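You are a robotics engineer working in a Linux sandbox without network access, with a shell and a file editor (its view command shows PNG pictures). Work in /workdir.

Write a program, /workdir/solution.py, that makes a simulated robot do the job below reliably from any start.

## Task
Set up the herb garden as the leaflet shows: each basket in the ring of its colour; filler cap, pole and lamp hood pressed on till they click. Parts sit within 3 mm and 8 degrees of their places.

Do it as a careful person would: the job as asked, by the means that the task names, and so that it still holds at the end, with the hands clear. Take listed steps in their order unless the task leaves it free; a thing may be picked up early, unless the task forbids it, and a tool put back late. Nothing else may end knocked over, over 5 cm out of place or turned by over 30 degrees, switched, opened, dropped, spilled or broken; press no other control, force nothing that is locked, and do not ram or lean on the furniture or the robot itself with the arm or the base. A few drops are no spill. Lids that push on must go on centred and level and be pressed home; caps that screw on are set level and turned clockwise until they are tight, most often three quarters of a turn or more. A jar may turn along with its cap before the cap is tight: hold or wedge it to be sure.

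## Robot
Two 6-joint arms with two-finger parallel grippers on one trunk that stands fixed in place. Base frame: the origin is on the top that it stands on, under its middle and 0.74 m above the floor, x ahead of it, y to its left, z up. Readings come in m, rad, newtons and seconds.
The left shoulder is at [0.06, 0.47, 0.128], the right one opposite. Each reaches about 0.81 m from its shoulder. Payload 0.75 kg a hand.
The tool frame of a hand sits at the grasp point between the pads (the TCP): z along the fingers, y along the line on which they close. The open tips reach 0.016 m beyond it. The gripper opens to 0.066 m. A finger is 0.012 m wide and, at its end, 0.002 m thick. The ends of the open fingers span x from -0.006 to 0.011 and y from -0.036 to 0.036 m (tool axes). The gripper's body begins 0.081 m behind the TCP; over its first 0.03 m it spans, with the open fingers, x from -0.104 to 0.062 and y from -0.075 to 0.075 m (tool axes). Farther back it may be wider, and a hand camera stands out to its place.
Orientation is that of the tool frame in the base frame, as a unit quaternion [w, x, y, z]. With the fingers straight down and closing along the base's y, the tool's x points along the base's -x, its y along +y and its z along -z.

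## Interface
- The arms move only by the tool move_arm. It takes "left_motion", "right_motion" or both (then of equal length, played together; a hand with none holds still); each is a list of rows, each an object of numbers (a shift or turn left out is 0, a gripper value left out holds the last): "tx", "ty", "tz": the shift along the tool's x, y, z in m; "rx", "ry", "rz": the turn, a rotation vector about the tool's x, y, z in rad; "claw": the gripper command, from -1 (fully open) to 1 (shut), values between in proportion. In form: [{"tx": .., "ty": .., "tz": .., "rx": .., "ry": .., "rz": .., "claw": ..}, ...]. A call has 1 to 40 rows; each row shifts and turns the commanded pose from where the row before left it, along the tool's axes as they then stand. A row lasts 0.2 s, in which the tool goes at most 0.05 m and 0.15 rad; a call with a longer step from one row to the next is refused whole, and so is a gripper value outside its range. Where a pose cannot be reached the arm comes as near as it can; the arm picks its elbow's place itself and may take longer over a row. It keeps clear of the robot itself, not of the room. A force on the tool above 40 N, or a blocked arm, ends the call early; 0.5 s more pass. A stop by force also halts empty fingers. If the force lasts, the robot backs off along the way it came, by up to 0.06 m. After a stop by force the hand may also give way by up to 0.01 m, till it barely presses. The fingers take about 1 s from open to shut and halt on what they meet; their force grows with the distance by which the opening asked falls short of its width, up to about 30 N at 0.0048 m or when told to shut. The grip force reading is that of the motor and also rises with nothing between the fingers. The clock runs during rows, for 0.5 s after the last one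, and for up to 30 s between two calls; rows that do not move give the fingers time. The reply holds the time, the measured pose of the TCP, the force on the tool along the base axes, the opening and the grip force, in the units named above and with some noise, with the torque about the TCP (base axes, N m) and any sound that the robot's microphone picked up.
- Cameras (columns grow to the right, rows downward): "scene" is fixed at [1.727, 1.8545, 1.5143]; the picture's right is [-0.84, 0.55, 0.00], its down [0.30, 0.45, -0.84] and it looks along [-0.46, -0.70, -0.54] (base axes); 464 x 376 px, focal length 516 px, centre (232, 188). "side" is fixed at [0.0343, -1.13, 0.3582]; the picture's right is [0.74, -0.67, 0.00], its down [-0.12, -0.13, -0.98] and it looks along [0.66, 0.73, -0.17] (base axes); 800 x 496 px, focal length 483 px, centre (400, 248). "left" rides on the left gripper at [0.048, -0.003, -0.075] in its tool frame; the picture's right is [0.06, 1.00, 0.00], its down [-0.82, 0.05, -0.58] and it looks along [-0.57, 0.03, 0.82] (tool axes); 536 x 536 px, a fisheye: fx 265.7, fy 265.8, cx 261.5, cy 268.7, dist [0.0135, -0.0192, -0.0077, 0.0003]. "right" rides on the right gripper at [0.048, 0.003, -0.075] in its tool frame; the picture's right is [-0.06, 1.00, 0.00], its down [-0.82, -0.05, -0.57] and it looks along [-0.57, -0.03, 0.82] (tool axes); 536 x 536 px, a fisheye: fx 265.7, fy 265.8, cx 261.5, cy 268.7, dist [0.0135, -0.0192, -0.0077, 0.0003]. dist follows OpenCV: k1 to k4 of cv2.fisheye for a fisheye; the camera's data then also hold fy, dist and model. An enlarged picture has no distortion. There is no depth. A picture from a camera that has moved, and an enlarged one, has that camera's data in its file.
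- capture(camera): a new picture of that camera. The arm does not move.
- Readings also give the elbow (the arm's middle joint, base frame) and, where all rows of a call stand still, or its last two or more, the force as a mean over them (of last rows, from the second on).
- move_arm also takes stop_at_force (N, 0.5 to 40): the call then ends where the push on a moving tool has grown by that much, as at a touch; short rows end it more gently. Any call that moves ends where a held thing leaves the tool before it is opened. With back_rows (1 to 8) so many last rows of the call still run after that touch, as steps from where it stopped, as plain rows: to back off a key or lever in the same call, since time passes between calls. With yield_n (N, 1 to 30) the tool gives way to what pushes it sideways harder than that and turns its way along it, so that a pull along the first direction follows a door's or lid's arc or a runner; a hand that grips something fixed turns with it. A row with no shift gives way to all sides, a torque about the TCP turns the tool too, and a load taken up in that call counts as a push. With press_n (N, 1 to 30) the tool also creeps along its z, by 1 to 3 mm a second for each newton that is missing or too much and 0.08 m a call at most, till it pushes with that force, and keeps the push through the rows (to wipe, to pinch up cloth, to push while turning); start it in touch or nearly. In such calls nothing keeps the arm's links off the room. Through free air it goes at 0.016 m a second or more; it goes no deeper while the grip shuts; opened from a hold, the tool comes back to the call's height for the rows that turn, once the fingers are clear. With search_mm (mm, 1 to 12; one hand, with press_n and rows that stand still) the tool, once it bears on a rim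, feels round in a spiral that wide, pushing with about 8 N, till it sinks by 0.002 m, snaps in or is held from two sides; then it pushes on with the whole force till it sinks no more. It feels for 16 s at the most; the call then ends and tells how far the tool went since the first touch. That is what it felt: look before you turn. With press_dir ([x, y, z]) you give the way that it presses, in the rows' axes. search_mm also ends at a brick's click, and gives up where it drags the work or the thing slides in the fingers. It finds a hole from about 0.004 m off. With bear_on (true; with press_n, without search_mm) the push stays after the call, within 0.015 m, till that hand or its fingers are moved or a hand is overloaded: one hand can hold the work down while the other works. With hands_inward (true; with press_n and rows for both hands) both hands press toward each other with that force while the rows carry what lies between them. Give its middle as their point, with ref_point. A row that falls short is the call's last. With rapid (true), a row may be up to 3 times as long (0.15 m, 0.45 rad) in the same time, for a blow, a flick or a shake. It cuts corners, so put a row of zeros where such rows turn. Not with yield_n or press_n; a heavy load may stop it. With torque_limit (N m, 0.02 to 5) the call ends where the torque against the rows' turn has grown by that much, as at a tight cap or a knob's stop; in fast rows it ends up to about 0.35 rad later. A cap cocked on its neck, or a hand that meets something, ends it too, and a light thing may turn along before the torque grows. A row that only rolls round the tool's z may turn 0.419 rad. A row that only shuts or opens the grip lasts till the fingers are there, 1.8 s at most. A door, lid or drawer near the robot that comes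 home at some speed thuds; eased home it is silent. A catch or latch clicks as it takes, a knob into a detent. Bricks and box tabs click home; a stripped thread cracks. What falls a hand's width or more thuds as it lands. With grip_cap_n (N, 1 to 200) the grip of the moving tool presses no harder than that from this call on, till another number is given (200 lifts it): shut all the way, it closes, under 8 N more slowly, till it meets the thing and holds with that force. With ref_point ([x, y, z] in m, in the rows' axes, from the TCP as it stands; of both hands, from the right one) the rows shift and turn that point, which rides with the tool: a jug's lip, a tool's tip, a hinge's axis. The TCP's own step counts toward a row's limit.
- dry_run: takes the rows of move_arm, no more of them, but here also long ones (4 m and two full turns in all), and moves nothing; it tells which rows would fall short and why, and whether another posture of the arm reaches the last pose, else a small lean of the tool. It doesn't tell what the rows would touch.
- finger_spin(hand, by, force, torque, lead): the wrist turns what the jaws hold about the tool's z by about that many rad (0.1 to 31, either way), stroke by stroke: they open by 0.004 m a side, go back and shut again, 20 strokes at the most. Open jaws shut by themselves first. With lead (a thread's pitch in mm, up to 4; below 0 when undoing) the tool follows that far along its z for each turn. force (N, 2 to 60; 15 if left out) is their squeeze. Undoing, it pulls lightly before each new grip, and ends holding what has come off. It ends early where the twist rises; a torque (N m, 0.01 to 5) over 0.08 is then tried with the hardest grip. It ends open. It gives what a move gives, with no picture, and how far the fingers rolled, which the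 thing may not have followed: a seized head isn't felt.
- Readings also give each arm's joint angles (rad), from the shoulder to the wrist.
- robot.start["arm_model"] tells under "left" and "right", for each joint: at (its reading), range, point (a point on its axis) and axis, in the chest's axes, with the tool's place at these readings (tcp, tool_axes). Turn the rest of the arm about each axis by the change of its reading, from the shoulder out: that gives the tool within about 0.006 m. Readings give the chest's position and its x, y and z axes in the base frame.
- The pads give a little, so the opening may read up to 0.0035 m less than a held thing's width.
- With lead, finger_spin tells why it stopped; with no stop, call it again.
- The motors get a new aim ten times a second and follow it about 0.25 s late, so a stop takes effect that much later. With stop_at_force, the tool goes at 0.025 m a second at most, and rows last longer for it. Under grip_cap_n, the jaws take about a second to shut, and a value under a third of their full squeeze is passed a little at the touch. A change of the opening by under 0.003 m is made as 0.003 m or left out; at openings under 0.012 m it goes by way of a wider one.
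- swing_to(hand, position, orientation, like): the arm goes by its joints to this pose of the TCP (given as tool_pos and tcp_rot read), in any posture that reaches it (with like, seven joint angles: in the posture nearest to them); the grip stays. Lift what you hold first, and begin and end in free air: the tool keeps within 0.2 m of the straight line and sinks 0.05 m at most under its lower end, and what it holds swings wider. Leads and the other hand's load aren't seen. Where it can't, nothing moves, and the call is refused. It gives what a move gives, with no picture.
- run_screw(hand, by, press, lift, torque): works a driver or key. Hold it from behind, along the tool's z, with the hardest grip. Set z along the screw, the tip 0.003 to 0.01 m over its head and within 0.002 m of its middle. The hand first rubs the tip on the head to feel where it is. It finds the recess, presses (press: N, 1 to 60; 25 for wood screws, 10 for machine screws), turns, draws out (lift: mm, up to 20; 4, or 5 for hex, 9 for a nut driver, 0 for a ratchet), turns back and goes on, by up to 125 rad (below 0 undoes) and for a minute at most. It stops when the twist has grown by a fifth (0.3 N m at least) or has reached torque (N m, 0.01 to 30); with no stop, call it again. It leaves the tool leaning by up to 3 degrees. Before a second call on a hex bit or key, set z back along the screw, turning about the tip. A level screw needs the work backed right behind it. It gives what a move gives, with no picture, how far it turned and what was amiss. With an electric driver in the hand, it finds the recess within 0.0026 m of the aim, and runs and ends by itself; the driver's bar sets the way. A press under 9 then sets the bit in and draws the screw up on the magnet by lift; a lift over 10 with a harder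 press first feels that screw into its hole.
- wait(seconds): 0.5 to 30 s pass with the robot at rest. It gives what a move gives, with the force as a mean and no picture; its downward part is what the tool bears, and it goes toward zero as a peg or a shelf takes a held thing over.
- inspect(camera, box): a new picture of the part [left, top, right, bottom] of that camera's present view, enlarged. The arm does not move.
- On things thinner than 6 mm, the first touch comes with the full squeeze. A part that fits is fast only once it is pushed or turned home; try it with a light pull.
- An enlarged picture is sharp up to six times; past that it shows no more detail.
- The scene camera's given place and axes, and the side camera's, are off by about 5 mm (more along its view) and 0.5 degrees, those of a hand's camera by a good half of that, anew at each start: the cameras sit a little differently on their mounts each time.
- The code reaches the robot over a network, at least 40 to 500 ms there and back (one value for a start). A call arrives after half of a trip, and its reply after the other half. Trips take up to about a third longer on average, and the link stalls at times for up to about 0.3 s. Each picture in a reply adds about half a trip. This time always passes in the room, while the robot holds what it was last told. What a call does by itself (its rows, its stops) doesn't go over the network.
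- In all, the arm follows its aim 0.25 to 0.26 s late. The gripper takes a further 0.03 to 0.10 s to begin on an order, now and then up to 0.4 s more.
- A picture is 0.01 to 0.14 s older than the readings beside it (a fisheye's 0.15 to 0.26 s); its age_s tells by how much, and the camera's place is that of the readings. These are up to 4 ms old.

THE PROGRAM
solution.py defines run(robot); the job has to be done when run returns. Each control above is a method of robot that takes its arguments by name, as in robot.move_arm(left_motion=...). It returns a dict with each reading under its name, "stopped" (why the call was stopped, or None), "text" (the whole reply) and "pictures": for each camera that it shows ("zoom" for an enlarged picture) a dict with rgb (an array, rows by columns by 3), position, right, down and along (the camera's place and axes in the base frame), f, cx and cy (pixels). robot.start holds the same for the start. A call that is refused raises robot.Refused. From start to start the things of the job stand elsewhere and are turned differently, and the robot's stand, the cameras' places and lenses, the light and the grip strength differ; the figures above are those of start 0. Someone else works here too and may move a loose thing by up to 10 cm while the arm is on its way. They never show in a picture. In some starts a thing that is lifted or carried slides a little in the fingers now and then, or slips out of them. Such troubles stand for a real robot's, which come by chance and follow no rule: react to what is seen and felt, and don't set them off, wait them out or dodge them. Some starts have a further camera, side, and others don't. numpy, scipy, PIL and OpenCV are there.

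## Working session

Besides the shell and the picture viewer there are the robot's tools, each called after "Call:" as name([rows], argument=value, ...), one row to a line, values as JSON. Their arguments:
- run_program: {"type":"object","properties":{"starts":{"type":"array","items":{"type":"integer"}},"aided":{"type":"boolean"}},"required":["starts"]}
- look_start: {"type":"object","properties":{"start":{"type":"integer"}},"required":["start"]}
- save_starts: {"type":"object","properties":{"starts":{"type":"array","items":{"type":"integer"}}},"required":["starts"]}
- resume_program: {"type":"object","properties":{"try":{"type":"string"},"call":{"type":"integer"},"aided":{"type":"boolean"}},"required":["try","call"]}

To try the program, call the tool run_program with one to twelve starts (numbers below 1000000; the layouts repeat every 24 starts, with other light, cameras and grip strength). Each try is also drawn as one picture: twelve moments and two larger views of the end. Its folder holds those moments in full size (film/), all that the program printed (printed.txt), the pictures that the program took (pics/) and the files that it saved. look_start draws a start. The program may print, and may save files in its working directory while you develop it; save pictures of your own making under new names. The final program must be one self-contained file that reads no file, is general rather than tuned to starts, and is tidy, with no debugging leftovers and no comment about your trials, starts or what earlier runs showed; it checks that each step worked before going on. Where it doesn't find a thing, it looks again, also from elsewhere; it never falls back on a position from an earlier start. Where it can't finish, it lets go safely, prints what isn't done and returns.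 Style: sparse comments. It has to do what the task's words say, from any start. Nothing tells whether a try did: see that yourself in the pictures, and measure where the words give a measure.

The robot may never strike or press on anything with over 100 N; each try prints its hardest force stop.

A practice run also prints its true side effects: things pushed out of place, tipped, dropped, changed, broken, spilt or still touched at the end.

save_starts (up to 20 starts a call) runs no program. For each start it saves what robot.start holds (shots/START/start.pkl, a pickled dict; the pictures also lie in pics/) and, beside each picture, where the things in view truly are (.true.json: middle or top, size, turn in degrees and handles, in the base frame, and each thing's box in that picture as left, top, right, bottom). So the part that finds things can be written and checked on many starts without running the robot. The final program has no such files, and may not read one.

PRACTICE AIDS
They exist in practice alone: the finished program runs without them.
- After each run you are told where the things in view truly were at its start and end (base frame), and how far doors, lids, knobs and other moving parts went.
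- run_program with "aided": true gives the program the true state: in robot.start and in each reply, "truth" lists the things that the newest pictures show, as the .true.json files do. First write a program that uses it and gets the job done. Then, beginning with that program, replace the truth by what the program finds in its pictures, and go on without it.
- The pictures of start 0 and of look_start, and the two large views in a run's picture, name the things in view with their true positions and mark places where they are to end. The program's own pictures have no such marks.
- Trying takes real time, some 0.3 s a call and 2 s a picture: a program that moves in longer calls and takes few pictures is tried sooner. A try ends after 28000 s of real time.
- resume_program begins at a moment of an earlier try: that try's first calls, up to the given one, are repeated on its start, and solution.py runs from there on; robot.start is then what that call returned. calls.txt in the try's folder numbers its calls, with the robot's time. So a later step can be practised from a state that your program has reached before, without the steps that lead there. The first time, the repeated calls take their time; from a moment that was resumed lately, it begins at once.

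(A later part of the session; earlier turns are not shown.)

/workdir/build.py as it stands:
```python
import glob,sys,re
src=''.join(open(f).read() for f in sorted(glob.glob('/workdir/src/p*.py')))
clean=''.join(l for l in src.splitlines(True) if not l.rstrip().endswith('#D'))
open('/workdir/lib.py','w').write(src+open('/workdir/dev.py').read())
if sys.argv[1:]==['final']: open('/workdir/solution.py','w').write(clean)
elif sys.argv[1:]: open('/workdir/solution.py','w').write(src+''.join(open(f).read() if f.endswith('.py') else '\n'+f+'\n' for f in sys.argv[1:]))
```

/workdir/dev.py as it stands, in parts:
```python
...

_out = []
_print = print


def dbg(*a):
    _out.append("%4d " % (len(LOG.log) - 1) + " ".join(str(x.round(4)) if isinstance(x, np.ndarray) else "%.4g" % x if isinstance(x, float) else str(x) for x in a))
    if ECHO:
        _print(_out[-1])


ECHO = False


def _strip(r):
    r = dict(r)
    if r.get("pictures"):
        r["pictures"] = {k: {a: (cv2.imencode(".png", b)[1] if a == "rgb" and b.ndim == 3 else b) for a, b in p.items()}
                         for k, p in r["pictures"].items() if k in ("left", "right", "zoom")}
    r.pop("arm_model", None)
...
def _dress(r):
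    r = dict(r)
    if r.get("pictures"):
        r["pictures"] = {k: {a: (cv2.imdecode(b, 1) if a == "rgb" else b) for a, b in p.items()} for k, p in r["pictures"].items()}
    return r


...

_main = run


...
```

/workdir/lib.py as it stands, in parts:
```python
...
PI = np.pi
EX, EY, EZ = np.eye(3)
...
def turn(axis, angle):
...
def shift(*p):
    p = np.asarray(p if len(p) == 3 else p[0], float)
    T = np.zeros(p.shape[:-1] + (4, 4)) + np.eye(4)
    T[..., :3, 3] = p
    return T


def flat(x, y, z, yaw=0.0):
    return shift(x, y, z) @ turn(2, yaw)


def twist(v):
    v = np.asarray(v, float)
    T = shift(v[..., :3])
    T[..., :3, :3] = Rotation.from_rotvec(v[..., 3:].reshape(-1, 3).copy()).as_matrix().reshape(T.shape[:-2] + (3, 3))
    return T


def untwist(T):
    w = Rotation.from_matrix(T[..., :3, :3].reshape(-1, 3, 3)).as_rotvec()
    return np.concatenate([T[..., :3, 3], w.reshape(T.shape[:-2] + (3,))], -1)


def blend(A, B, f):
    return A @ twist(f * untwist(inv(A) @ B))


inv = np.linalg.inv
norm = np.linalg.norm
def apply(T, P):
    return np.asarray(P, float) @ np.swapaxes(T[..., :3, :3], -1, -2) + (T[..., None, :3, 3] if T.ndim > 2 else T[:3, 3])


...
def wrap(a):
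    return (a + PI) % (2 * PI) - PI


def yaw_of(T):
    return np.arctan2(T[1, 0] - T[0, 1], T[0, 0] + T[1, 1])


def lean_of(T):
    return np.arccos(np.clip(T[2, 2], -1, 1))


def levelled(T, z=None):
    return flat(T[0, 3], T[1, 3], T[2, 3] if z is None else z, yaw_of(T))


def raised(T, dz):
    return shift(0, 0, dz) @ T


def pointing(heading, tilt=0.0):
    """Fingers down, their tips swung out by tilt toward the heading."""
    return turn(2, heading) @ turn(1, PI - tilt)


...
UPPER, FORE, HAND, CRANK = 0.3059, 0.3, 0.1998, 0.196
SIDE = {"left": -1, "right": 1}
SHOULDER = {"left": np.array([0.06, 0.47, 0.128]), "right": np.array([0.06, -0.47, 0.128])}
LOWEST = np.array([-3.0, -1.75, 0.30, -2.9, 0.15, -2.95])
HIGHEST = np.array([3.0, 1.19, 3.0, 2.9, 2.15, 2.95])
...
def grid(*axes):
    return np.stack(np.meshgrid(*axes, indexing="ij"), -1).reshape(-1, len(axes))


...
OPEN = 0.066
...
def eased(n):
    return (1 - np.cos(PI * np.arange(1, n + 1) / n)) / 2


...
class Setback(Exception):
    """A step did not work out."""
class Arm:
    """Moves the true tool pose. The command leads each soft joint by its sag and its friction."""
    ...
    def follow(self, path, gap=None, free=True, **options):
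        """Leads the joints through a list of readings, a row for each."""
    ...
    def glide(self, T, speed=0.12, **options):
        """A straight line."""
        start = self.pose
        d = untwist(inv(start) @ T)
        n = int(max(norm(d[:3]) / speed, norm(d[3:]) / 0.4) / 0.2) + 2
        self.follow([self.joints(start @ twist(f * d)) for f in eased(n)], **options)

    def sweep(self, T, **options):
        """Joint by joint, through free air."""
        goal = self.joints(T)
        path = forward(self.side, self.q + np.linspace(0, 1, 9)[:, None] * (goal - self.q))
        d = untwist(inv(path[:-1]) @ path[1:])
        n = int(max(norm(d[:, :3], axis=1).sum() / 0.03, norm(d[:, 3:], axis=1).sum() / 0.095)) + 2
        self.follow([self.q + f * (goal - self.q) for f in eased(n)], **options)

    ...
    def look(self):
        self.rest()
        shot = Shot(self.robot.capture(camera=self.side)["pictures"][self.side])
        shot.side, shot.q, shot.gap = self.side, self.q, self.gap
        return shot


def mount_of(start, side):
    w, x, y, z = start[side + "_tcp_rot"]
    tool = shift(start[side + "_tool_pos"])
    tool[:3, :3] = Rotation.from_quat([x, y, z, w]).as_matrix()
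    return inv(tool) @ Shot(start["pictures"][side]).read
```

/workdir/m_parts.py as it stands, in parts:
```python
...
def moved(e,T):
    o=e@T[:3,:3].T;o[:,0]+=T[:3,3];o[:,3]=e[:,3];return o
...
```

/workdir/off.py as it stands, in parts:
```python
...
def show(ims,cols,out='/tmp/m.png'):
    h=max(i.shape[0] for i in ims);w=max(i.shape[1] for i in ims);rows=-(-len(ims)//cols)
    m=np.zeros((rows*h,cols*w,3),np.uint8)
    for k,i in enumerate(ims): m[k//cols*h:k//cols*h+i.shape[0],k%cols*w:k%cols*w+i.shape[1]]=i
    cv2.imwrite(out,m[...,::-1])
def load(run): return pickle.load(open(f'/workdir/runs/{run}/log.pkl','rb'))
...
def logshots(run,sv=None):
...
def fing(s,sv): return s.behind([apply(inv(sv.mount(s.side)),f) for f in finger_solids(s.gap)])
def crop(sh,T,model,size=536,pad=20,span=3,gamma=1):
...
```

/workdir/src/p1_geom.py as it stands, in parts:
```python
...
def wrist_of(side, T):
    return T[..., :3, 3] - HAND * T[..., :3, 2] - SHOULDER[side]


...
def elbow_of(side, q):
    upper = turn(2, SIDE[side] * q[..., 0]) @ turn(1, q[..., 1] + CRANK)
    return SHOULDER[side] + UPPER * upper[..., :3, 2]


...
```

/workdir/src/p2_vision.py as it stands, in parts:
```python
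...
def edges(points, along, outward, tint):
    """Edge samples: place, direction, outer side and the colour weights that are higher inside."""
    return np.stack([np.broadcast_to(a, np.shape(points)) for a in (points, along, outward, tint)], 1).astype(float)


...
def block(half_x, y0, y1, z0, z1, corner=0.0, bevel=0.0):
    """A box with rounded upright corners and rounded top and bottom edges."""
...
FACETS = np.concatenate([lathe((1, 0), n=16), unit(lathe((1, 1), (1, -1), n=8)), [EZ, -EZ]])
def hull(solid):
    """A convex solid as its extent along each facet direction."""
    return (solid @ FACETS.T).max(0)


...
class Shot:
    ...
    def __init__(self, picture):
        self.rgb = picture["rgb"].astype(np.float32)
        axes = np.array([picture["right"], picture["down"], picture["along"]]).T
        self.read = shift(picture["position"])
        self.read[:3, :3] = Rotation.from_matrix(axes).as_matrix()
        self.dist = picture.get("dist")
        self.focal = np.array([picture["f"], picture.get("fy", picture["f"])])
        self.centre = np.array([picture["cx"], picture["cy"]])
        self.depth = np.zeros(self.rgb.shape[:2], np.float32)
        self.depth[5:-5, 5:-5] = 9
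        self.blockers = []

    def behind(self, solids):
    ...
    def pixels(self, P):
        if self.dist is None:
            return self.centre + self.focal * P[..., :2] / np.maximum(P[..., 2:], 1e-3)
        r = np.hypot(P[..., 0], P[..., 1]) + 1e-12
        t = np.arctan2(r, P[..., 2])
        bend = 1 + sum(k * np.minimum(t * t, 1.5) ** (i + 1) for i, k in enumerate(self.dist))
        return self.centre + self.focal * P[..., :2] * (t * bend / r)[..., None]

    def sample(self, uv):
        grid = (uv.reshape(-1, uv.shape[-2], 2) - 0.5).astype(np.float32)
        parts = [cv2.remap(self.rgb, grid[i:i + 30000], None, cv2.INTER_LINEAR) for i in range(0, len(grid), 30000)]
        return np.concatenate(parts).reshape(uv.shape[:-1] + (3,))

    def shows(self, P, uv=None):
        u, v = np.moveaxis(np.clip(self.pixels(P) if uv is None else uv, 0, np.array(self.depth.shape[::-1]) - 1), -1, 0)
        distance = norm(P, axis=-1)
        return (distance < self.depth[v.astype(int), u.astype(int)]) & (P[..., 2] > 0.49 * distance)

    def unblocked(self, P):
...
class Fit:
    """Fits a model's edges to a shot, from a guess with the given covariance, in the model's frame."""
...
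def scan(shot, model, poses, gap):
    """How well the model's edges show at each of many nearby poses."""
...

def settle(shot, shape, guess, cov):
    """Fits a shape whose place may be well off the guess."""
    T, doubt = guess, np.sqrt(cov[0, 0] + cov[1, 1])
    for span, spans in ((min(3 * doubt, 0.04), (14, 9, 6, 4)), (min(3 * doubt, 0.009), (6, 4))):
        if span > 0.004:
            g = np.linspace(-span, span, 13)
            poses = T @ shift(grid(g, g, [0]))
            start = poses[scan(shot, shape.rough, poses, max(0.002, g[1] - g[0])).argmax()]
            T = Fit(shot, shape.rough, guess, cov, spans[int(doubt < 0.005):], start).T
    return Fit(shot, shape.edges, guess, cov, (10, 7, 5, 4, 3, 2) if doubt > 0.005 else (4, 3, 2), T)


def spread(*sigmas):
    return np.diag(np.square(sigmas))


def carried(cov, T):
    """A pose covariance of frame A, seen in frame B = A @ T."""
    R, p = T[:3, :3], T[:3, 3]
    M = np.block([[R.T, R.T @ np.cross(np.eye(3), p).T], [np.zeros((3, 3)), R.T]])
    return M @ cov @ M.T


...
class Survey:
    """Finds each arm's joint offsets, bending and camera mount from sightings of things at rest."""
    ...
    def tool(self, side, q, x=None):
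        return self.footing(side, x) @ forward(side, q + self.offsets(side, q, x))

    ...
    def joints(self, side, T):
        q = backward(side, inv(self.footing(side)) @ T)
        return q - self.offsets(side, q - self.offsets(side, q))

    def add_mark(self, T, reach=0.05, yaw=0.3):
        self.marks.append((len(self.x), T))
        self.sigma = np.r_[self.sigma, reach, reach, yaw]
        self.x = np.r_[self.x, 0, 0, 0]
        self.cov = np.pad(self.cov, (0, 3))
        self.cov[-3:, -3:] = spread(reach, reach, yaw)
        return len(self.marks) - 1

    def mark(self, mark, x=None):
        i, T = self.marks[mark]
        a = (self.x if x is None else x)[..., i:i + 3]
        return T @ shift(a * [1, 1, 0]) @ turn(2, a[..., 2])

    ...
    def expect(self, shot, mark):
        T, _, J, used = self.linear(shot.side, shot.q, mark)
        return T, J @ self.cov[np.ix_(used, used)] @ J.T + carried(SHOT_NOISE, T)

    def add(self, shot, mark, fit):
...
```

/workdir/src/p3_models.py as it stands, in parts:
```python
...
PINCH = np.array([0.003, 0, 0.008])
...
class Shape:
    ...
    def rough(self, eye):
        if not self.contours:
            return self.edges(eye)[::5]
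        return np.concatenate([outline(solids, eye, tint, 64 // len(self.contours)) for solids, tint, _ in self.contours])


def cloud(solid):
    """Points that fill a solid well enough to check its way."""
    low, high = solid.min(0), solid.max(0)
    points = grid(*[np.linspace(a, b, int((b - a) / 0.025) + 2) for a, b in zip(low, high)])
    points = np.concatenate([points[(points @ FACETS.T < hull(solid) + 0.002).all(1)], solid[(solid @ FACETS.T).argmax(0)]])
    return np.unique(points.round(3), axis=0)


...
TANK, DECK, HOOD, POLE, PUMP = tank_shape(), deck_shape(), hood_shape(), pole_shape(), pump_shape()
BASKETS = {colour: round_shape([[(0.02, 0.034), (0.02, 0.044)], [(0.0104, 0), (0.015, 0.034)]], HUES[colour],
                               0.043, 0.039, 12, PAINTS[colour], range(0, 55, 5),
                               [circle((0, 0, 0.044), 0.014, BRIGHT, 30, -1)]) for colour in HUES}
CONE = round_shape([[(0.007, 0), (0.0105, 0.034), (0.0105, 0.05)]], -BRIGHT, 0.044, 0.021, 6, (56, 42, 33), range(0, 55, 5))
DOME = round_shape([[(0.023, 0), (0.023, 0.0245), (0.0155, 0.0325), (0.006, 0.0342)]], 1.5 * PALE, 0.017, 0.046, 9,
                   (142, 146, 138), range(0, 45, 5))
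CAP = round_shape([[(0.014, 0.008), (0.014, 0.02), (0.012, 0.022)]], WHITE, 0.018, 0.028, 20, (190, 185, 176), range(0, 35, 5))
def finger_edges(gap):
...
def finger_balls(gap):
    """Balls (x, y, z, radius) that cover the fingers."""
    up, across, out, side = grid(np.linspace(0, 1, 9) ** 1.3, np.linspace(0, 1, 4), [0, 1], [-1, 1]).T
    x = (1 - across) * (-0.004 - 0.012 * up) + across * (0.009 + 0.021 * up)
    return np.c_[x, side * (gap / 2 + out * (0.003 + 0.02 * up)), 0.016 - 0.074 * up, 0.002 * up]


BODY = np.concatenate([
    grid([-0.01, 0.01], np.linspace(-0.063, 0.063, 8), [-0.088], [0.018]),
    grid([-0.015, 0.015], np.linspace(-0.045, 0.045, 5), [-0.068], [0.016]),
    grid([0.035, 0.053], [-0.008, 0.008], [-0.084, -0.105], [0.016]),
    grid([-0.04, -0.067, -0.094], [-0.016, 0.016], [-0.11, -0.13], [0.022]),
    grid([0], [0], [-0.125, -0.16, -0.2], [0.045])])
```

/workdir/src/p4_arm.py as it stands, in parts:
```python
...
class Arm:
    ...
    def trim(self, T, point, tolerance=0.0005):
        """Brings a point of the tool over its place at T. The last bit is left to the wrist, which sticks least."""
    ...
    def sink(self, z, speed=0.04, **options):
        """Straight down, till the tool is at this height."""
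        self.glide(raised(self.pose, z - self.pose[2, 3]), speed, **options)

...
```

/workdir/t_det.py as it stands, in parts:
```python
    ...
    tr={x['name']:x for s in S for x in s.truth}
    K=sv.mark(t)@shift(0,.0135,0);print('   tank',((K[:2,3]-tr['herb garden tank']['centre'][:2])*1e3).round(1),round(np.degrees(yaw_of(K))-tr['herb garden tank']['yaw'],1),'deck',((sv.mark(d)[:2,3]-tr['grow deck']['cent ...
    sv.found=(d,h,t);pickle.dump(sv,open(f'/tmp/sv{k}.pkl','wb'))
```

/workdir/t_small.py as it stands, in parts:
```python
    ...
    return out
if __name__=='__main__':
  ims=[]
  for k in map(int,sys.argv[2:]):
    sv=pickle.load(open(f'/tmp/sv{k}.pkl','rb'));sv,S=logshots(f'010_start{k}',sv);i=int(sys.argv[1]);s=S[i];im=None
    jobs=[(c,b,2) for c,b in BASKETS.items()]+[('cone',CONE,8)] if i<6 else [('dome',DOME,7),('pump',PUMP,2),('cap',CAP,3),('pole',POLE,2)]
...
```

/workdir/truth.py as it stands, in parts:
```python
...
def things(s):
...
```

```bash
cd /workdir && python3 - <<'E'
p='src/p2_vision.py';s=open(p).read()
a=s.index('def settle');b=s.index('def spread')
s=s[:a]+'''DRAWS = 1.3 * np.random.default_rng(0).standard_normal((600, 6)) * (np.arange(600) != 300)[:, None]


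def settle(shot, shape, guess, cov):
    """Fits a shape whose pose may be off the guess by the given covariance."""
    draws = DRAWS @ np.linalg.cholesky(cov).T
    points = shape.rough(inv(guess)[:3, 3])[::4, 0]
    doubt = np.sqrt(apply(twist(draws[:40]), points).var(0).sum(-1).mean() / 3)
    scale = shot.focal[0] / norm(apply(guess, points), axis=1).mean()
    T = guess
    for part in (1, 0.3):
        if part * doubt * scale > 1.5:
            poses = T @ twist(part * draws)
            T = poses[scan(shot, shape.rough, poses, np.clip(0.7 * part * doubt, 0.0015, 0.008)).argmax()]
    return Fit(shot, shape.edges, guess, cov, [s for s in (14, 10, 7, 5, 4, 3, 2) if s <= max(4, doubt * scale)], T)


def search(shot, camera, shape, centre, half, stance):
    """Likely poses of a shape that rests in this stance within a rectangle, best first."""
    step = np.clip(shape.size / 6, 0.003, 0.008)
    upright = lean_of(stance) < 0.1
    turns = shape.turns if upright else 1
    yaws = np.arange(0, 2 * PI / turns, min(0.4, 2 * step / shape.size)) if turns else [0]
    cells = grid(*[step * np.arange(-5, 6)] * 2, [0])
    found = []
    for tile in grid(*[11 * step * (np.arange(n) - (n - 1) / 2) for n in np.ceil(2 * np.array(half) / (11 * step))]):
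        at = cells + np.r_[centre[:2] + tile, 0]
        if not shot.shows(apply(inv(camera), at + apply(stance, shape.cloud).mean(0))).any():
            continue
        for yaw in yaws:
            poses = shift(at) @ turn(2, yaw if turns else np.arctan2(*(at - camera[:3, 3])[:, 1::-1].T)) @ stance
            score = scan(shot, shape.rough, inv(camera) @ poses, 0.8 * step)
            found.append((score.max(), poses[score.argmax()]))
    best = []
    for score, T in sorted(found, key=lambda f: -f[0]):
        if score > 0.3 and all(shape.apart(T, other) > 3 * step for other in best):
            best.append(T)
    return best


'''+s[b:]
open(p,'w').write(s)
p='src/p3_models.py';s=open(p).read()
s=s.replace('''

def cloud(solid):''','''
    def apart(self, A, B):
        """How far the part moves from pose A to pose B, apart from its symmetry."""
        M = inv(A) @ B
        twisted = abs(wrap(self.turns * yaw_of(M))) / max(self.turns, 1)
        return max(norm(M[:3, 3]), norm(apply(M, self.height * EZ) - self.height * EZ), twisted * self.size)

    def doubt(self, across, up=0.002, lean=0.01):
        return spread(across, across, up, lean, lean, min(0.15, across / self.size) if self.turns else 1e-4)

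    def painted(self, shot, T):
        """Whether the picture has the part's colour at this pose."""
        if self.paint is None:
            return True
        core = self.solids[0].mean(0)
        P = apply(T, core + 0.6 * (self.solids[0] - core))
        P = P[shot.shows(P)]
        if not len(P):
            return False
        seen, paint = np.median(shot.sample(shot.pixels(P)[None])[0], 0) + 1, np.array(self.paint)
        tolerance = 0.05 + 0.2 * np.ptp(paint) / paint.sum()
        return norm(seen / seen.sum() - paint / paint.sum()) < tolerance and 0.35 < seen.sum() / paint.sum() < 2.4


def cloud(solid):''')
open(p,'w').write(s)
E
cat > src/p5_scene.py <<'E'


# ---------------------------------------------------------------- what stands where

REACH = 0.592
LEAFLET = [hull(block(0.02, -0.12, 0.3, 0, 0.28 - 0.06 * k) + (0.12 + 0.0375 * k) * EX) for k in range(5)]


class Thing:
    """A part; it rides with its base, which is an arm, another thing or None."""

    def __init__(self, name, shape, pose):
        self.name, self.shape = name, shape
        self.base, self.local, self.mark = None, pose, None

    @property
    def pose(self):
        return self.local if self.base is None else self.base.pose @ self.local

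    def put(self, pose, base):
        self.base, self.local = base, pose if base is None else inv(base.pose) @ pose

    def move(self, pose):
        """Takes along whatever the thing is built on."""
        if isinstance(self.base, Thing):
            self.base.move(pose @ inv(self.local))
        else:
            self.put(pose, self.base)


class Scene:
    """Keeps track of the things by sight, and takes the arms past them."""

    def __init__(self, robot):
        self.survey = Survey({side: mount_of(robot.start, side) for side in SIDE})
        self.arms = {side: Arm(robot, side, self.survey) for side in SIDE}
        self.things = []

    def fit(self, shot, shape, pose, cov, itself=None):
        camera = self.survey.camera(shot)
        guess = inv(camera) @ pose
        shot.blockers = []
        for thing in self.things:
            M = inv(thing.pose) @ camera
            way = apply(M, np.linspace(0, 1, 12)[:, None] * guess[:3, 3])
            if thing is not itself and norm(way[:, :2], axis=1).min() < shape.size + thing.shape.size + shape.height:
                shot.blockers += [(M, extent) for extent in thing.shape.hulls]
        fit = settle(shot, shape, guess, cov)
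        fit.pose = camera @ fit.T
        fit.good = fit.support > 0.55 and fit.share > 0.2
        return fit

    def spot(self, shot, thing, cov):
        """Looks for a thing about where it should be."""
        fit = self.fit(shot, thing.shape, thing.pose, cov, thing)
        dbg("  spot", thing.name, fit.support, fit.share, (untwist(inv(thing.pose) @ fit.pose) * 1e3).round(1)); keep(shot, fit, thing)  #D
        if fit.good:
            thing.move(fit.pose)
        return fit.good

    def vacant(self, shape, pose, itself):
        core = apply(pose, shape.solids[0].mean(0))
        return not any((FACETS @ apply(inv(thing.pose), core) < extent + 0.004).all()
                       for thing in self.things if thing is not itself for extent in thing.shape.hulls)

    def discover(self, shots, shape, centre, half, itself=None):
        """The poses at which the shots agree on such a part, best first."""
        found, cov = [], shape.doubt(0.003, 0.003)
        for shot in shots:
            for T in search(shot, self.survey.camera(shot), shape, centre, half, shift(0, 0, shape.rest))[:8]:
                if any(shape.apart(T, other) < 0.008 for _, other in found):
                    continue
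                fit = self.fit(shot, shape, T, cov, itself)
                if fit.good and fit.share > 0.5 and shape.painted(shot, fit.T) and self.vacant(shape, fit.pose, itself):
                    fits = [fit] + [self.fit(s, shape, fit.pose, cov, itself) for s in shots if s is not shot]
                    support = sorted(f.support for f in fits if f.share > 0.4)
                    found.append((np.mean(support[-2:]) - 0.1 * (len(support) < 2), fit.pose))
        best = []
        for score, T in sorted(found, key=lambda f: -f[0]):
            if score > 0.62 and all(norm((T - other)[:3, 3]) > 1.5 * shape.size for other in best):
                dbg("  found", score, T[:3, 3], np.degrees(yaw_of(T)))  #D
                best.append(T if shape.turns else levelled(T) @ turn(2, -yaw_of(T)))
        return best

    def landmark(self, shot, name, shape, centre, half):
        """Finds a large part with a camera that may not be calibrated yet."""
        poses = search(shot, self.survey.camera(shot), shape, centre, half, shift(0, 0, shape.rest))[:4]
        fits = [self.fit(shot, shape, T, spread(0.008, 0.008, 0.015, 0.06, 0.06, 0.08)) for T in poses]
        fit = max(fits, key=lambda f: f.support * min(f.share, 0.7), default=None)
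        dbg("  landmark", name, [(round(f.support, 2), round(f.share, 2)) for f in fits])  #D
        if fit and fit.support > 0.68 and fit.share > 0.55:
            thing = Thing(name, shape, levelled(fit.pose, shape.rest))
            thing.mark = self.survey.add_mark(thing.pose)
            self.survey.add(shot, thing.mark, fit)
            return thing

    def learn(self, shot, thing):
        """Calibrates by a thing that has kept its place since it got its mark."""
        T, cov = self.survey.expect(shot, thing.mark)
        fit = self.fit(shot, thing.shape, self.survey.camera(shot) @ T, cov, thing)
        dbg("  learn", thing.name, fit.support, fit.share, norm((fit.T - T)[:3, 3]) * 1e3); keep(shot, fit, thing)  #D
        if fit.support > 0.65 and fit.share > 0.3:
            self.survey.add(shot, thing.mark, fit)
        thing.move(self.survey.mark(thing.mark))

    def learn_fingers(self, shot):
        shot = shot.bare()
        T, cov = self.survey.expect(shot, None)
        poses = T @ shift(grid(*[np.linspace(-0.006, 0.006, 13)] * 3))
        e = finger_edges(shot.gap)
        fit = Fit(shot, lambda eye: e, T, cov, (6, 4, 3, 2), poses[scan(shot, lambda eye: e, poses, 0.001).argmax()])
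        dbg("  fingers", fit.support)  #D
        if fit.support > 0.7:
            self.survey.add(shot, None, fit)

    def room(self, arm, poses, gap, touch=(), laden=False):
        """For each tool pose the least distance from the arm to anything; the fingers may touch what is listed."""
        q = arm.joints(poses)
        fingers = finger_balls(gap)
        balls = np.concatenate([fingers, BODY])
        if laden:
            balls = np.concatenate([balls, np.pad(apply(arm.load.local, arm.load.shape.cloud), ((0, 0), (0, 1)))])
        wrist, elbow = apply(poses, [-HAND * EZ]), elbow_of(arm.side, q)[:, None]
        along = np.linspace(0, 1, 7)[:, None]
        P = np.concatenate([apply(poses, balls[:, :3]), wrist + along * (elbow - wrist),
                            elbow + along * (SHOULDER[arm.side] - elbow)], 1)
        radius = np.broadcast_to(np.r_[balls[:, 3], np.full(14, 0.045)], P.shape[:2])
        room = P[..., 2] - radius
        room[:, :len(fingers)] += 0.01 * bool(touch)
        others = [(thing.pose, thing.shape.hulls, thing in touch) for thing in self.things if thing is not arm.load]
        for pose, hulls, spared in others + [(np.eye(4), LEAFLET, False)]:
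            bounds = np.max(hulls, 0)
            low, high = -bounds[[8, 12, -1]], bounds[[0, 4, -2]]
            near = P[..., 2] - radius < pose[2, 3] + norm(np.maximum(high, -low) * pose[2, :3], 1) + 0.03
            near[:, :len(fingers)] &= not spared
            L = apply(inv(pose), P[near])
            close = (np.maximum(low - L, L - high).max(1) < radius[near] + 0.03)
            near[near] = close
            if close.any():
                along_facets = L[close] @ FACETS.T
                distance = np.min([(along_facets - extent).max(1) for extent in hulls], 0)
                room[near] = np.minimum(room[near], distance - radius[near])
        return np.minimum(room.min(1), 0.03)

    def comfort(self, arm, poses, gap, touch, rise):
        """Rates tool poses that are to be reached from above; under zero they are of no use."""
        q, reach = arm.joints(poses), norm(wrist_of(arm.side, raised(poses, 0.5 * rise)), axis=1)
        score = np.full(len(poses), -1.0)
        fine = (reach < REACH) & (q > LOWEST + 0.08).all(1) & (q < HIGHEST - 0.08).all(1)
        if fine.any():
            room = np.min([self.room(arm, raised(poses[fine], f * rise), gap, touch) for f in (0, 0.3, 1)], 0)
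            awkward = 12 * np.maximum(reach - 0.565, 0) + 0.2 * (PI - lean_of(poses)) + 0.05 * np.abs(q[:, 5])
            score[fine] = np.minimum(room, 0.012) * np.exp(-np.sign(room) * awkward[fine])
        return score

    def travel(self, arm, goal, gap=None):
        """Takes the tool to a pose, over whatever is in the way."""
        start, width = arm.pose, max(arm.gap, gap or 0)
        best = None
        for rises in sorted(itertools.product((0, 0.04, 0.09, 0.15), repeat=2), key=sum):
            stops = [raised(T, rise) for T, rise in zip((start, goal), rises) if rise] + [goal]
            stops = np.array([arm.q] + [arm.joints(within_reach(arm.side, T)) for T in stops])
            q = np.concatenate([np.linspace(a, b, int(np.abs(b - a).max() / 0.05) + 3) for a, b in zip(stops, stops[1:])])
            poses = self.survey.tool(arm.side, q)
            room = self.room(arm, poses, width, laden=arm.load is not None)
            gone = np.r_[0, np.cumsum(norm(np.diff(poses[:, :3, 3], axis=0), axis=1))]
            wanted = np.minimum(0.025, np.minimum(room[0] + 0.4 * gone, room[-1] + 0.4 * (gone[-1] - gone)))
            lack = (wanted - room).max() + 3 * max(0, (np.minimum(wanted, 0.004) - room).max())
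            if best is None or lack < best[0] - 0.002:
                best = lack, stops, rises
            if lack < 0.003:
                break
        dbg("  travel", goal[:3, 3], best[0], best[2])  #D
        for k, stop in enumerate(best[1][1:]):
            arm.sweep(stop, gap=gap if k == len(best[1]) - 2 else None)


def within_reach(side, T):
    w = wrist_of(side, T)
    span = np.sqrt(max(REACH ** 2 - w[2] ** 2, 0.01))
    return shift(*(w[:2] * min(0, span / norm(w[:2]) - 1)), 0) @ T
E
python3 - <<'E'
p='/workdir/src/p2_vision.py';s=open(p).read()
s=s.replace('''        self.depth = np.zeros(self.rgb.shape[:2], np.float32)
        self.depth[5:-5, 5:-5] = 9
        self.blockers = []
''','''        self.depth = self.border = np.pad(np.full(np.array(self.rgb.shape[:2]) - 10, 9.0), 5)
        self.blockers = []

    def bare(self):
        shot = copy.copy(self)
        shot.depth, shot.blockers = self.border, []
        return shot
''')
open(p,'w').write(s)
p='/workdir/dev.py';s=open(p).read()
s=s.replace('''ECHO = False
''','''ECHO = False
KEPT = None


def keep(shot, fit, thing):
    if KEPT is not None:
        KEPT.append((len(LOG.log) - 1, copy.copy(shot), fit, getattr(thing, "shape", thing), getattr(thing, "name", "")))
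''',1)
s=s.replace('''_out.append("%4d " % (len(LOG.log) - 1) +''','''_out.append("%4d " % (len(LOG.log) - 1 if LOG else 0) +''').replace("_out = []\n","_out = []\nLOG = None\n").replace('"%.4g" % x','"%.3g" % x')
s=s.replace("_main = run\n",'_main = globals().get("run")\n')
open(p,'w').write(s)
E
cat > src/p6_job.py <<'E'


# ---------------------------------------------------------------- the job

LOOKOUTS = {"right": [(0.36, -0.36, 0.20, 20, 5), (0.33, -0.25, 0.17, -15, 30), (0.45, -0.27, 0.16, 75, 25),
                      (0.50, -0.20, 0.19, 25, 14), (0.49, -0.30, 0.19, 5, 12)],
            "left": [(0.40, 0.42, 0.24, -8, 12), (0.38, 0.32, 0.19, 35, 25), (0.50, 0.36, 0.22, 5, 15),
                     (0.43, 0.14, 0.23, -40, 10), (0.40, 0.24, 0.20, -70, 30), (0.48, 0.12, 0.17, -15, 25)]}
PARKED = {"right": (0.36, -0.48, 0.24, 0, 5), "left": (0.36, 0.46, 0.26, 0, 5)}
HALF_TABLE = {"right": (np.array([0.5, -0.25]), (0.2, 0.25)), "left": (np.array([0.5, 0.42]), (0.2, 0.22))}
MIDDLE = np.array([0.5, 0.1]), (0.15, 0.15)
HOVER = 0.045
TRIES = 5


def stance(x, y, z, heading, tilt):
    return shift(x, y, z) @ pointing(*np.radians([heading, tilt]))


class Seat:
    """Where a part belongs on its base. It engages at entry above that place and is let go at drop."""

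    def __init__(self, base, local, entry, drop, free=(0,)):
        self.base, self.local, self.entry, self.drop = base, local, entry, drop
        self.free = np.radians(free)

    @property
    def pose(self):
        return self.base.pose @ self.local


class Job(Scene):
    def view(self, arm, pose):
        self.travel(arm, pose, None if arm.load else OPEN)
        return arm.look()

    def take_stock(self):
        shots = {side: [self.view(self.arms[side], stance(*at)) for at in LOOKOUTS[side]] for side in ("right", "left")}
        marks = []
        for side, name, shape, area, order in (("right", "deck", DECK, HALF_TABLE["right"], (0, 1, 2, 3, 4)),
                                               ("left", "hood", HOOD, HALF_TABLE["left"], (0, 1, 2)),
                                               ("left", "tank", TANK, MIDDLE, (3, 4, 5))):
            self.learn_fingers(shots[side][order[0]])
            thing = None
            for k in order:
                thing = thing or self.landmark(shots[side][k], name, shape, *area)
                if thing and k != order[0]:
                    self.learn(shots[side][k], thing)
            marks.append(thing)
        self.deck, self.hood, self.tank = self.things = marks
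        self.things = list(marks)
        for thing in marks:
            thing.move(self.survey.mark(thing.mark))
        near = {"right": shots["right"][2:], "left": shots["left"][:3]}

        def several(name, shape, side, count):
            poses = self.discover(near[side], shape, *HALF_TABLE[side])[:count]
            dbg(name, len(poses))  #D
            found = [Thing(name, shape, T) for T in poses]
            self.things += found
            return found

        self.baskets = {colour: several(colour + " basket", shape, "right", 1)[0] for colour, shape in BASKETS.items()}
        self.cones = several("cone", CONE, "right", 5)
        self.pump = several("pump", PUMP, "left", 1)[0]
        self.domes = several("dome", DOME, "left", 5)
        self.pole = several("pole", POLE, "left", 1)[0]
        self.cap = several("cap", CAP, "left", 1)[0]

    def park(self, arm):
        self.travel(arm, stance(*PARKED[arm.side]), OPEN)

    def track(self, shot, thing, doubt=0.004):
        """Makes sure of a standing thing's place; it may have been moved."""
        if not self.spot(shot, thing, thing.shape.doubt(doubt)):
            raise Setback(f"the {thing.name} is not where it was")

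    def grasp(self, arm, thing, k):
        grip, width = thing.shape.grips[k], thing.shape.widths[k]
        self.travel(arm, raised(thing.pose @ grip, HOVER), opening(width))
        self.track(arm.look(), thing)
        target = levelled(thing.pose) @ grip
        arm.trim(raised(target, HOVER), PINCH, 0.004)
        arm.glide(target, 0.06)
        self.track(arm.look(), thing, 0.002)
        target = levelled(thing.pose) @ grip
        dbg("  at grasp", (untwist(inv(target) @ arm.pose) * 1e3).round(1), (arm.pose - target)[2, 3] * 1e3)  #D
        if abs((arm.pose - target)[2, 3]) > 0.002:
            arm.glide(target, 0.03)
        arm.trim(target, PINCH, 0.001)
        arm.grip(0, grip_cap_n=thing.shape.squeeze)
        dbg("  gap", arm.gap, width)  #D
        if not width - 0.005 < arm.gap < width + 0.004:
            raise Setback(f"the {thing.name} is not between the fingers")
        arm.load = thing
        thing.put(thing.pose, arm)
        thing.local[1, 3] -= apply(thing.local, apply(grip, PINCH))[1]

    def release(self, arm, base=None):
        thing, arm.load = arm.load, None
        thing.put(thing.pose, base)
        arm.grip(opening(max(arm.gap, 0.003)))

    def drag_tank(self, goal):
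        """The left hand slides the tank, taking new hold as often as its reach asks."""
        arm, tank = self.arms["left"], self.tank
        for _ in range(8):
            way = self.tank_way(goal)
            if len(way) < 3:
                return
            reached = []
            for grip, width in zip(TANK.grips, TANK.widths):
                poses = way @ grip
                q = arm.joints(poses)
                fine = (norm(wrist_of("left", poses), axis=1) < REACH - 0.008) & (q > LOWEST + 0.1).all(1) & (q < HIGHEST - 0.1).all(1)
                easy = self.comfort(arm, poses[:1], opening(width), [tank], HOVER)[0]
                n = np.argmin(np.r_[fine, False]) if easy > 0.001 else 0
                reached.append((n, easy - 0.05 * norm(grip[:2, 3])))
            k = max(range(len(reached)), key=reached.__getitem__)
            n = reached[k][0]
            dbg("drag", tank.pose[:2, 3], np.degrees(yaw_of(tank.pose)), "grip", k, TANK.grips[k][:3, 3], reached[k], len(way))  #D
            if n < 2:
                raise Setback("the tank is out of reach")
            self.grasp(arm, tank, k)
            start = inv(way[0]) @ arm.pose
            at = eased(n + 2) * (n - 1)
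            arm.follow(arm.joints(np.array([blend(way[int(f)], way[min(int(f) + 1, n - 1)], f % 1) for f in at]) @ start), free=False)
            self.release(arm)
            tank.move(levelled(tank.pose, 0))
            arm.glide(within_reach("left", raised(arm.pose, HOVER)))
            shot = self.view(arm, self.overlook(arm, tank.pose[:3, 3]))
            self.track(shot, self.deck if self.deck.base else tank, 0.008)
        raise Setback("the tank does not come to its place")

    def tank_way(self, goal):
        start = levelled(self.tank.pose, 0)
        twisted = wrap(yaw_of(goal) - yaw_of(start))
        stops = [np.r_[start[:2, 3], 0], np.r_[goal[:2, 3], twisted]]
        if abs(twisted) > 0.3:
            stops.insert(1, np.r_[goal[:2, 3], 0])
        steps = [np.linspace(a, b, int(norm((b - a) / [0.008, 0.008, 0.06])) + 1, endpoint=False) for a, b in zip(stops, stops[1:])]
        way = np.concatenate(steps + [stops[-1:]])
        if norm((stops[-1] - stops[0]) / [0.012, 0.012, 0.08]) < 1:
            way = way[:1]
        return np.array([flat(x, y, 0, yaw_of(start) + a) for x, y, a in way])

    def overlook(self, arm, point, height=0.21, swing=0.0):
        """A pose from which the hand's camera sees the point well."""
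        heading = np.arctan2(*(point - SHOULDER[arm.side])[1::-1]) + swing
        return within_reach(arm.side, flat(*point[:2], height, heading) @ shift(-0.06, 0, 0) @ pointing(0, 0.25))

    def plan(self, arm, thing, seat):
        """The grip, and the part's turn on its seat, that leave the most room."""
        shape = thing.shape
        picks = levelled(thing.pose) @ shape.grips
        first = np.full(len(picks), -1.0)
        for width in set(shape.widths):
            first[shape.widths == width] = self.comfort(arm, picks[shape.widths == width], opening(width), [thing], HOVER)
        families = np.round(lean_of(shape.grips), 3) if not shape.turns else np.arange(len(picks))
        options = []
        self.things.remove(thing)
        for family in set(families):
            k = np.argmax(np.where(families == family, first, -2))
            if first[k] > -0.002:
                places = raised(seat.pose, seat.drop) @ turn(2, seat.free) @ shape.grips[k]
                second = self.comfort(arm, places, opening(shape.widths[k]), [seat.base], seat.entry + 0.01)
                options.append((min(first[k], second.max()) + 0.1 * (first[k] + second.max()), k, seat.free[second.argmax()], first[k], second.max()))
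        self.things.append(thing)
        return max(options, default=(-1, 0, 0))

    def feel(self, shot, arm):
        """Checks how the load lies in the fingers."""
        cov = carried(spread(0.002, 0.0007, 0.002, 0.015, 0.05, 0.015), shift(-PINCH) @ arm.load.local)
        return self.spot(shot, arm.load, cov)

    def place(self, arm, seat, yaw):
        thing = arm.load

        def over(height):
            return raised(levelled(seat.pose), height) @ turn(2, yaw) @ inv(thing.local)

        self.travel(arm, over(seat.entry + 0.03))
        for height in (seat.entry + 0.005, seat.drop):
            shot = arm.look()
            self.track(shot, seat.base, 0.005 if height > seat.drop else 0.002)
            self.feel(shot, arm)
            if height > seat.drop:
                arm.glide(over(height), 0.06)
            else:
                arm.trim(over(seat.entry + 0.005), thing.local[:3, 3])
                arm.sink(arm.pose[2, 3] + seat.pose[2, 3] + seat.drop - thing.pose[2, 3])
        dbg("  at place", (untwist(inv(seat.pose @ turn(2, yaw)) @ thing.pose) * 1e3).round(1))  #D
        self.release(arm, seat.base)
        arm.glide(within_reach(arm.side, raised(arm.pose, HOVER)), 0.08)
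        shot = arm.look()
        self.track(shot, seat.base, 0.002)
        thing.put(seat.pose @ turn(2, yaw), None)
        self.spot(shot, thing, thing.shape.doubt(0.002, 0.002, 0.05))
        thing.put(thing.pose, seat.base)

    def install(self, arm, thing, seat):
        option = self.plan(arm, thing, seat)
        score, k, yaw = option[:3]
        dbg("install", thing.name, option, "tilt", np.degrees(PI - lean_of(thing.shape.grips[k])))  #D
        if score < 0:
            raise Setback(f"no way to take the {thing.name}")
        self.grasp(arm, thing, k)
        arm.glide(within_reach(arm.side, raised(arm.pose, HOVER)), 0.08)
        self.feel(arm.look(), arm)
        self.place(arm, seat, yaw)

    def work(self):
        left, right = self.arms["left"], self.arms["right"]
        self.take_stock()
        tank, deck = self.tank, self.deck
        self.drag_tank(flat(0.46, 0.1, 0))
        self.install(left, self.pump, Seat(tank, shift(0, 0, 0.003), 0.009, 0.001, (0, 180)))
        self.drag_tank(flat(0.45, 0.015, 0))
        self.park(left)
        tank.mark = self.survey.add_mark(levelled(tank.pose, 0), 0.015, 0.05)
        for height, swing in ((0.23, 0), (0.2, 0.5), (0.19, -0.4)):
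            self.learn(self.view(right, self.overlook(right, tank.pose[:3, 3], height, swing)), tank)
        self.install(right, deck, Seat(tank, shift(0, 0, 0.079), 0.012, 0.001))


def opening(width):
    return min(OPEN, max(width + 0.015, 0.024))


def run(robot):
    Job(robot).work()
E
python3 build.py && cat > t_stock.py <<'E'
import lib,time,sys
from off import *
def offline(k,order=(0,1,2,3,5,6,8,7,10,9,11)):
    L=pickle.load(open(f'/workdir/runs/010_start{k}/log.pkl','rb'))
    class R: start=lib._dress(L[0][2])
    job=Job(R);sv,S=logshots(f'010_start{k}',job.survey);it=iter(order)
    def view(arm,pose):
        s=S[next(it)];arm.q=s.q;return fing(s,job.survey)
    job.view=view;job.take_stock();return job,S
if __name__=='__main__':
  lib.ECHO=len(sys.argv)==2
  for k in map(int,sys.argv[1:]):
    t0=time.time()
    try: job,S=offline(k)
    except Exception as e: print(k,'ERR',repr(e));continue
    tr={x['name']:x for s in S for x in s.truth}
    K=job.tank.pose@shift(0,.0135,0)
    print(k,len(job.things),'%.1fs'%(time.time()-t0),'tank',((K[:2,3]-tr['herb garden tank']['centre'][:2])*1e3).round(1),'deck',((job.deck.pose[:2,3]-tr['grow deck']['centre'][:2])*1e3).round(1),'pole',job.pole.pose[:3,3].round(3),np.degrees(yaw_of(job.pole.pose)).round(),'cap',job.cap.pose[:3,3].round(3))
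    pickle.dump((job.survey,job.things),open(f'/tmp/job{k}.pkl','wb'))
E
python3 t_stock.py 3
```

```text
   0   fingers 0.944
   0   landmark deck [(np.float64(0.99), 0.64), (np.float64(0.46), 0.88), (np.float64(0.99), 0.64), (np.float64(0.3), 0.63)]
   0   learn deck 0.996 1 2.44
   0   learn deck 1 0.982 0.89
   0   learn deck 1 0.865 0.606
   0   learn deck 1 0.947 0.107
   0   fingers 0.963
   0   landmark hood [(np.float64(0.8), 1.0), (np.float64(0.73), 1.0), (np.float64(0.4), 0.99), (np.float64(0.73), 1.0)]
   0   learn hood 0.697 0.935 5.86
   0   learn hood 0.994 0.788 5.1
   0   fingers 0.991
   0   landmark tank [(np.float64(0.99), 0.89), (np.float64(0.51), 0.86), (np.float64(0.56), 0.87), (np.float64(0.53), 0.92)]
   0   learn tank 0.962 0.878 2.43
   0   learn tank 0.963 0.67 0.852
   0   found 0.813 [ 0.63   -0.2156  0.0011] 31.4
   0 green basket 1
   0   found 0.903 [ 0.5523 -0.2744  0.0018] 28
   0 yellow basket 1
   0   found 0.814 [ 0.6289 -0.3338  0.0011] 1.9
   0 red basket 1
   0   found 0.898 [ 0.6302 -0.0999  0.0007] 36.5
   0 purple basket 1
   0 blue basket 0
3 ERR IndexError('list index out of range')
```

```bash
cd /workdir && cat >> off.py <<'E'
def kept(items,cols=4,size=480,**kw):
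    ims=[]
    for n,s,f,shape,name in items:
        e=shape.edges(inv(f.T)[:3,3]);e=e[s.unblocked(apply(f.T,e[:,0]))]
        im=crop(s,f.T,lambda eye:e,size,**kw);cv2.putText(im,'%d %s %.2f/%.2f'%(n,name,f.support,f.share),(4,16),0,.55,(255,255,0),2);ims.append(im)
    show(ims,cols)
E
cat > /tmp/a.py <<'E'
import sys;sys.path.insert(0,'/workdir')
from t_stock import *
lib.KEPT=[]
old=Scene.fit
def fit(self,shot,shape,pose,cov,itself=None):
    f=old(self,shot,shape,pose,cov,itself)
    if shape is HOOD or (shape is BASKETS['blue'] and f.support>.5):
        lib.KEPT.append((0,copy.copy(shot),f,shape,''))
        if shape is not HOOD:
            core=shape.solids[0].mean(0);P=apply(f.T,core+.6*(shape.solids[0]-core));print(f.support,f.share,f.pose[:3,3],shape.painted(shot,f.T),np.median(shot.sample(shot.pixels(P)[None])[0],0))
    return f
Scene.fit=fit
try: offline(3)
except Exception as e: print(e)
K=[k for k in lib.KEPT if k[4]=='']
kept([K[0],K[1],K[4],K[5]]+K[6:10])
E
python3 /tmp/a.py
```

```text
'NoneType' object has no attribute 'log'Traceback (most recent call last):
  File "/tmp/a.py", line 16, in <module>
    kept([K[0],K[1],K[4],K[5]]+K[6:10])
          ~^^^
IndexError: list index out of range
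```

View /tmp/m.png

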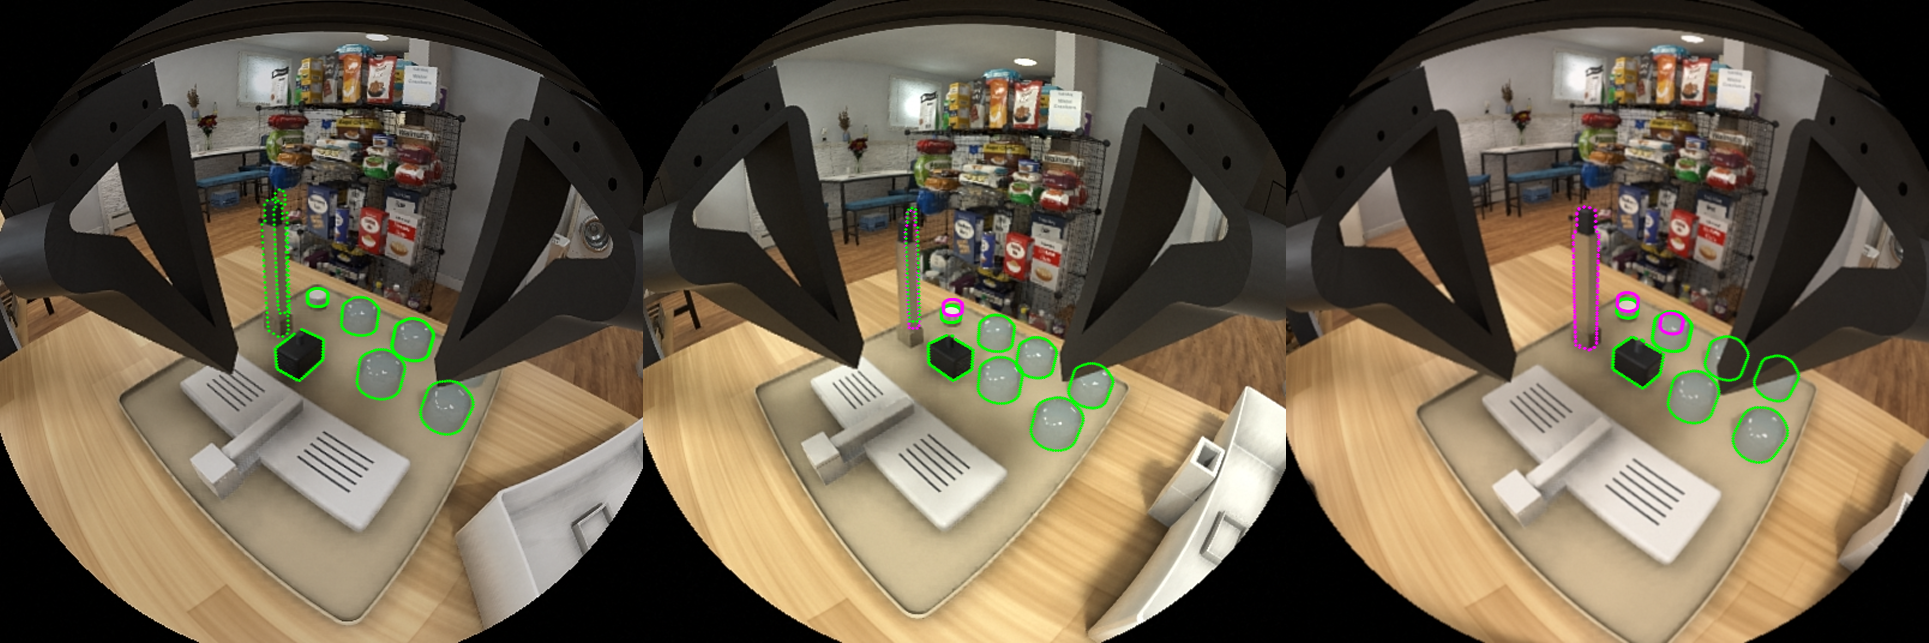

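```bash
cd /workdir && sed -i 's/KEPT.append((len(LOG.log) - 1,/KEPT.append((len(LOG.log) - 1 if LOG else 0,/' dev.py && python3 build.py && python3 /tmp/a.py
```

```text
0.9833333333333333 0.6521739130434783 [ 0.6302 -0.2156  0.0009] False [36.5781 96.7021 40.458 ]
1.0 0.27956989247311825 [ 0.6301 -0.0996  0.0025] False [59.     46.1055 62.8203]
0.9838709677419355 0.6888888888888889 [ 0.6299 -0.1003  0.0012] False [77.9531 41.751  93.6406]
0.9264705882352942 0.7640449438202247 [ 0.6281 -0.2183  0.0016] False [17.21   47.207  19.2905]
1.0 0.45652173913043476 [ 0.631  -0.2143  0.0005] False [ 45.4551 113.7925  48.3076]
list index out of range
```

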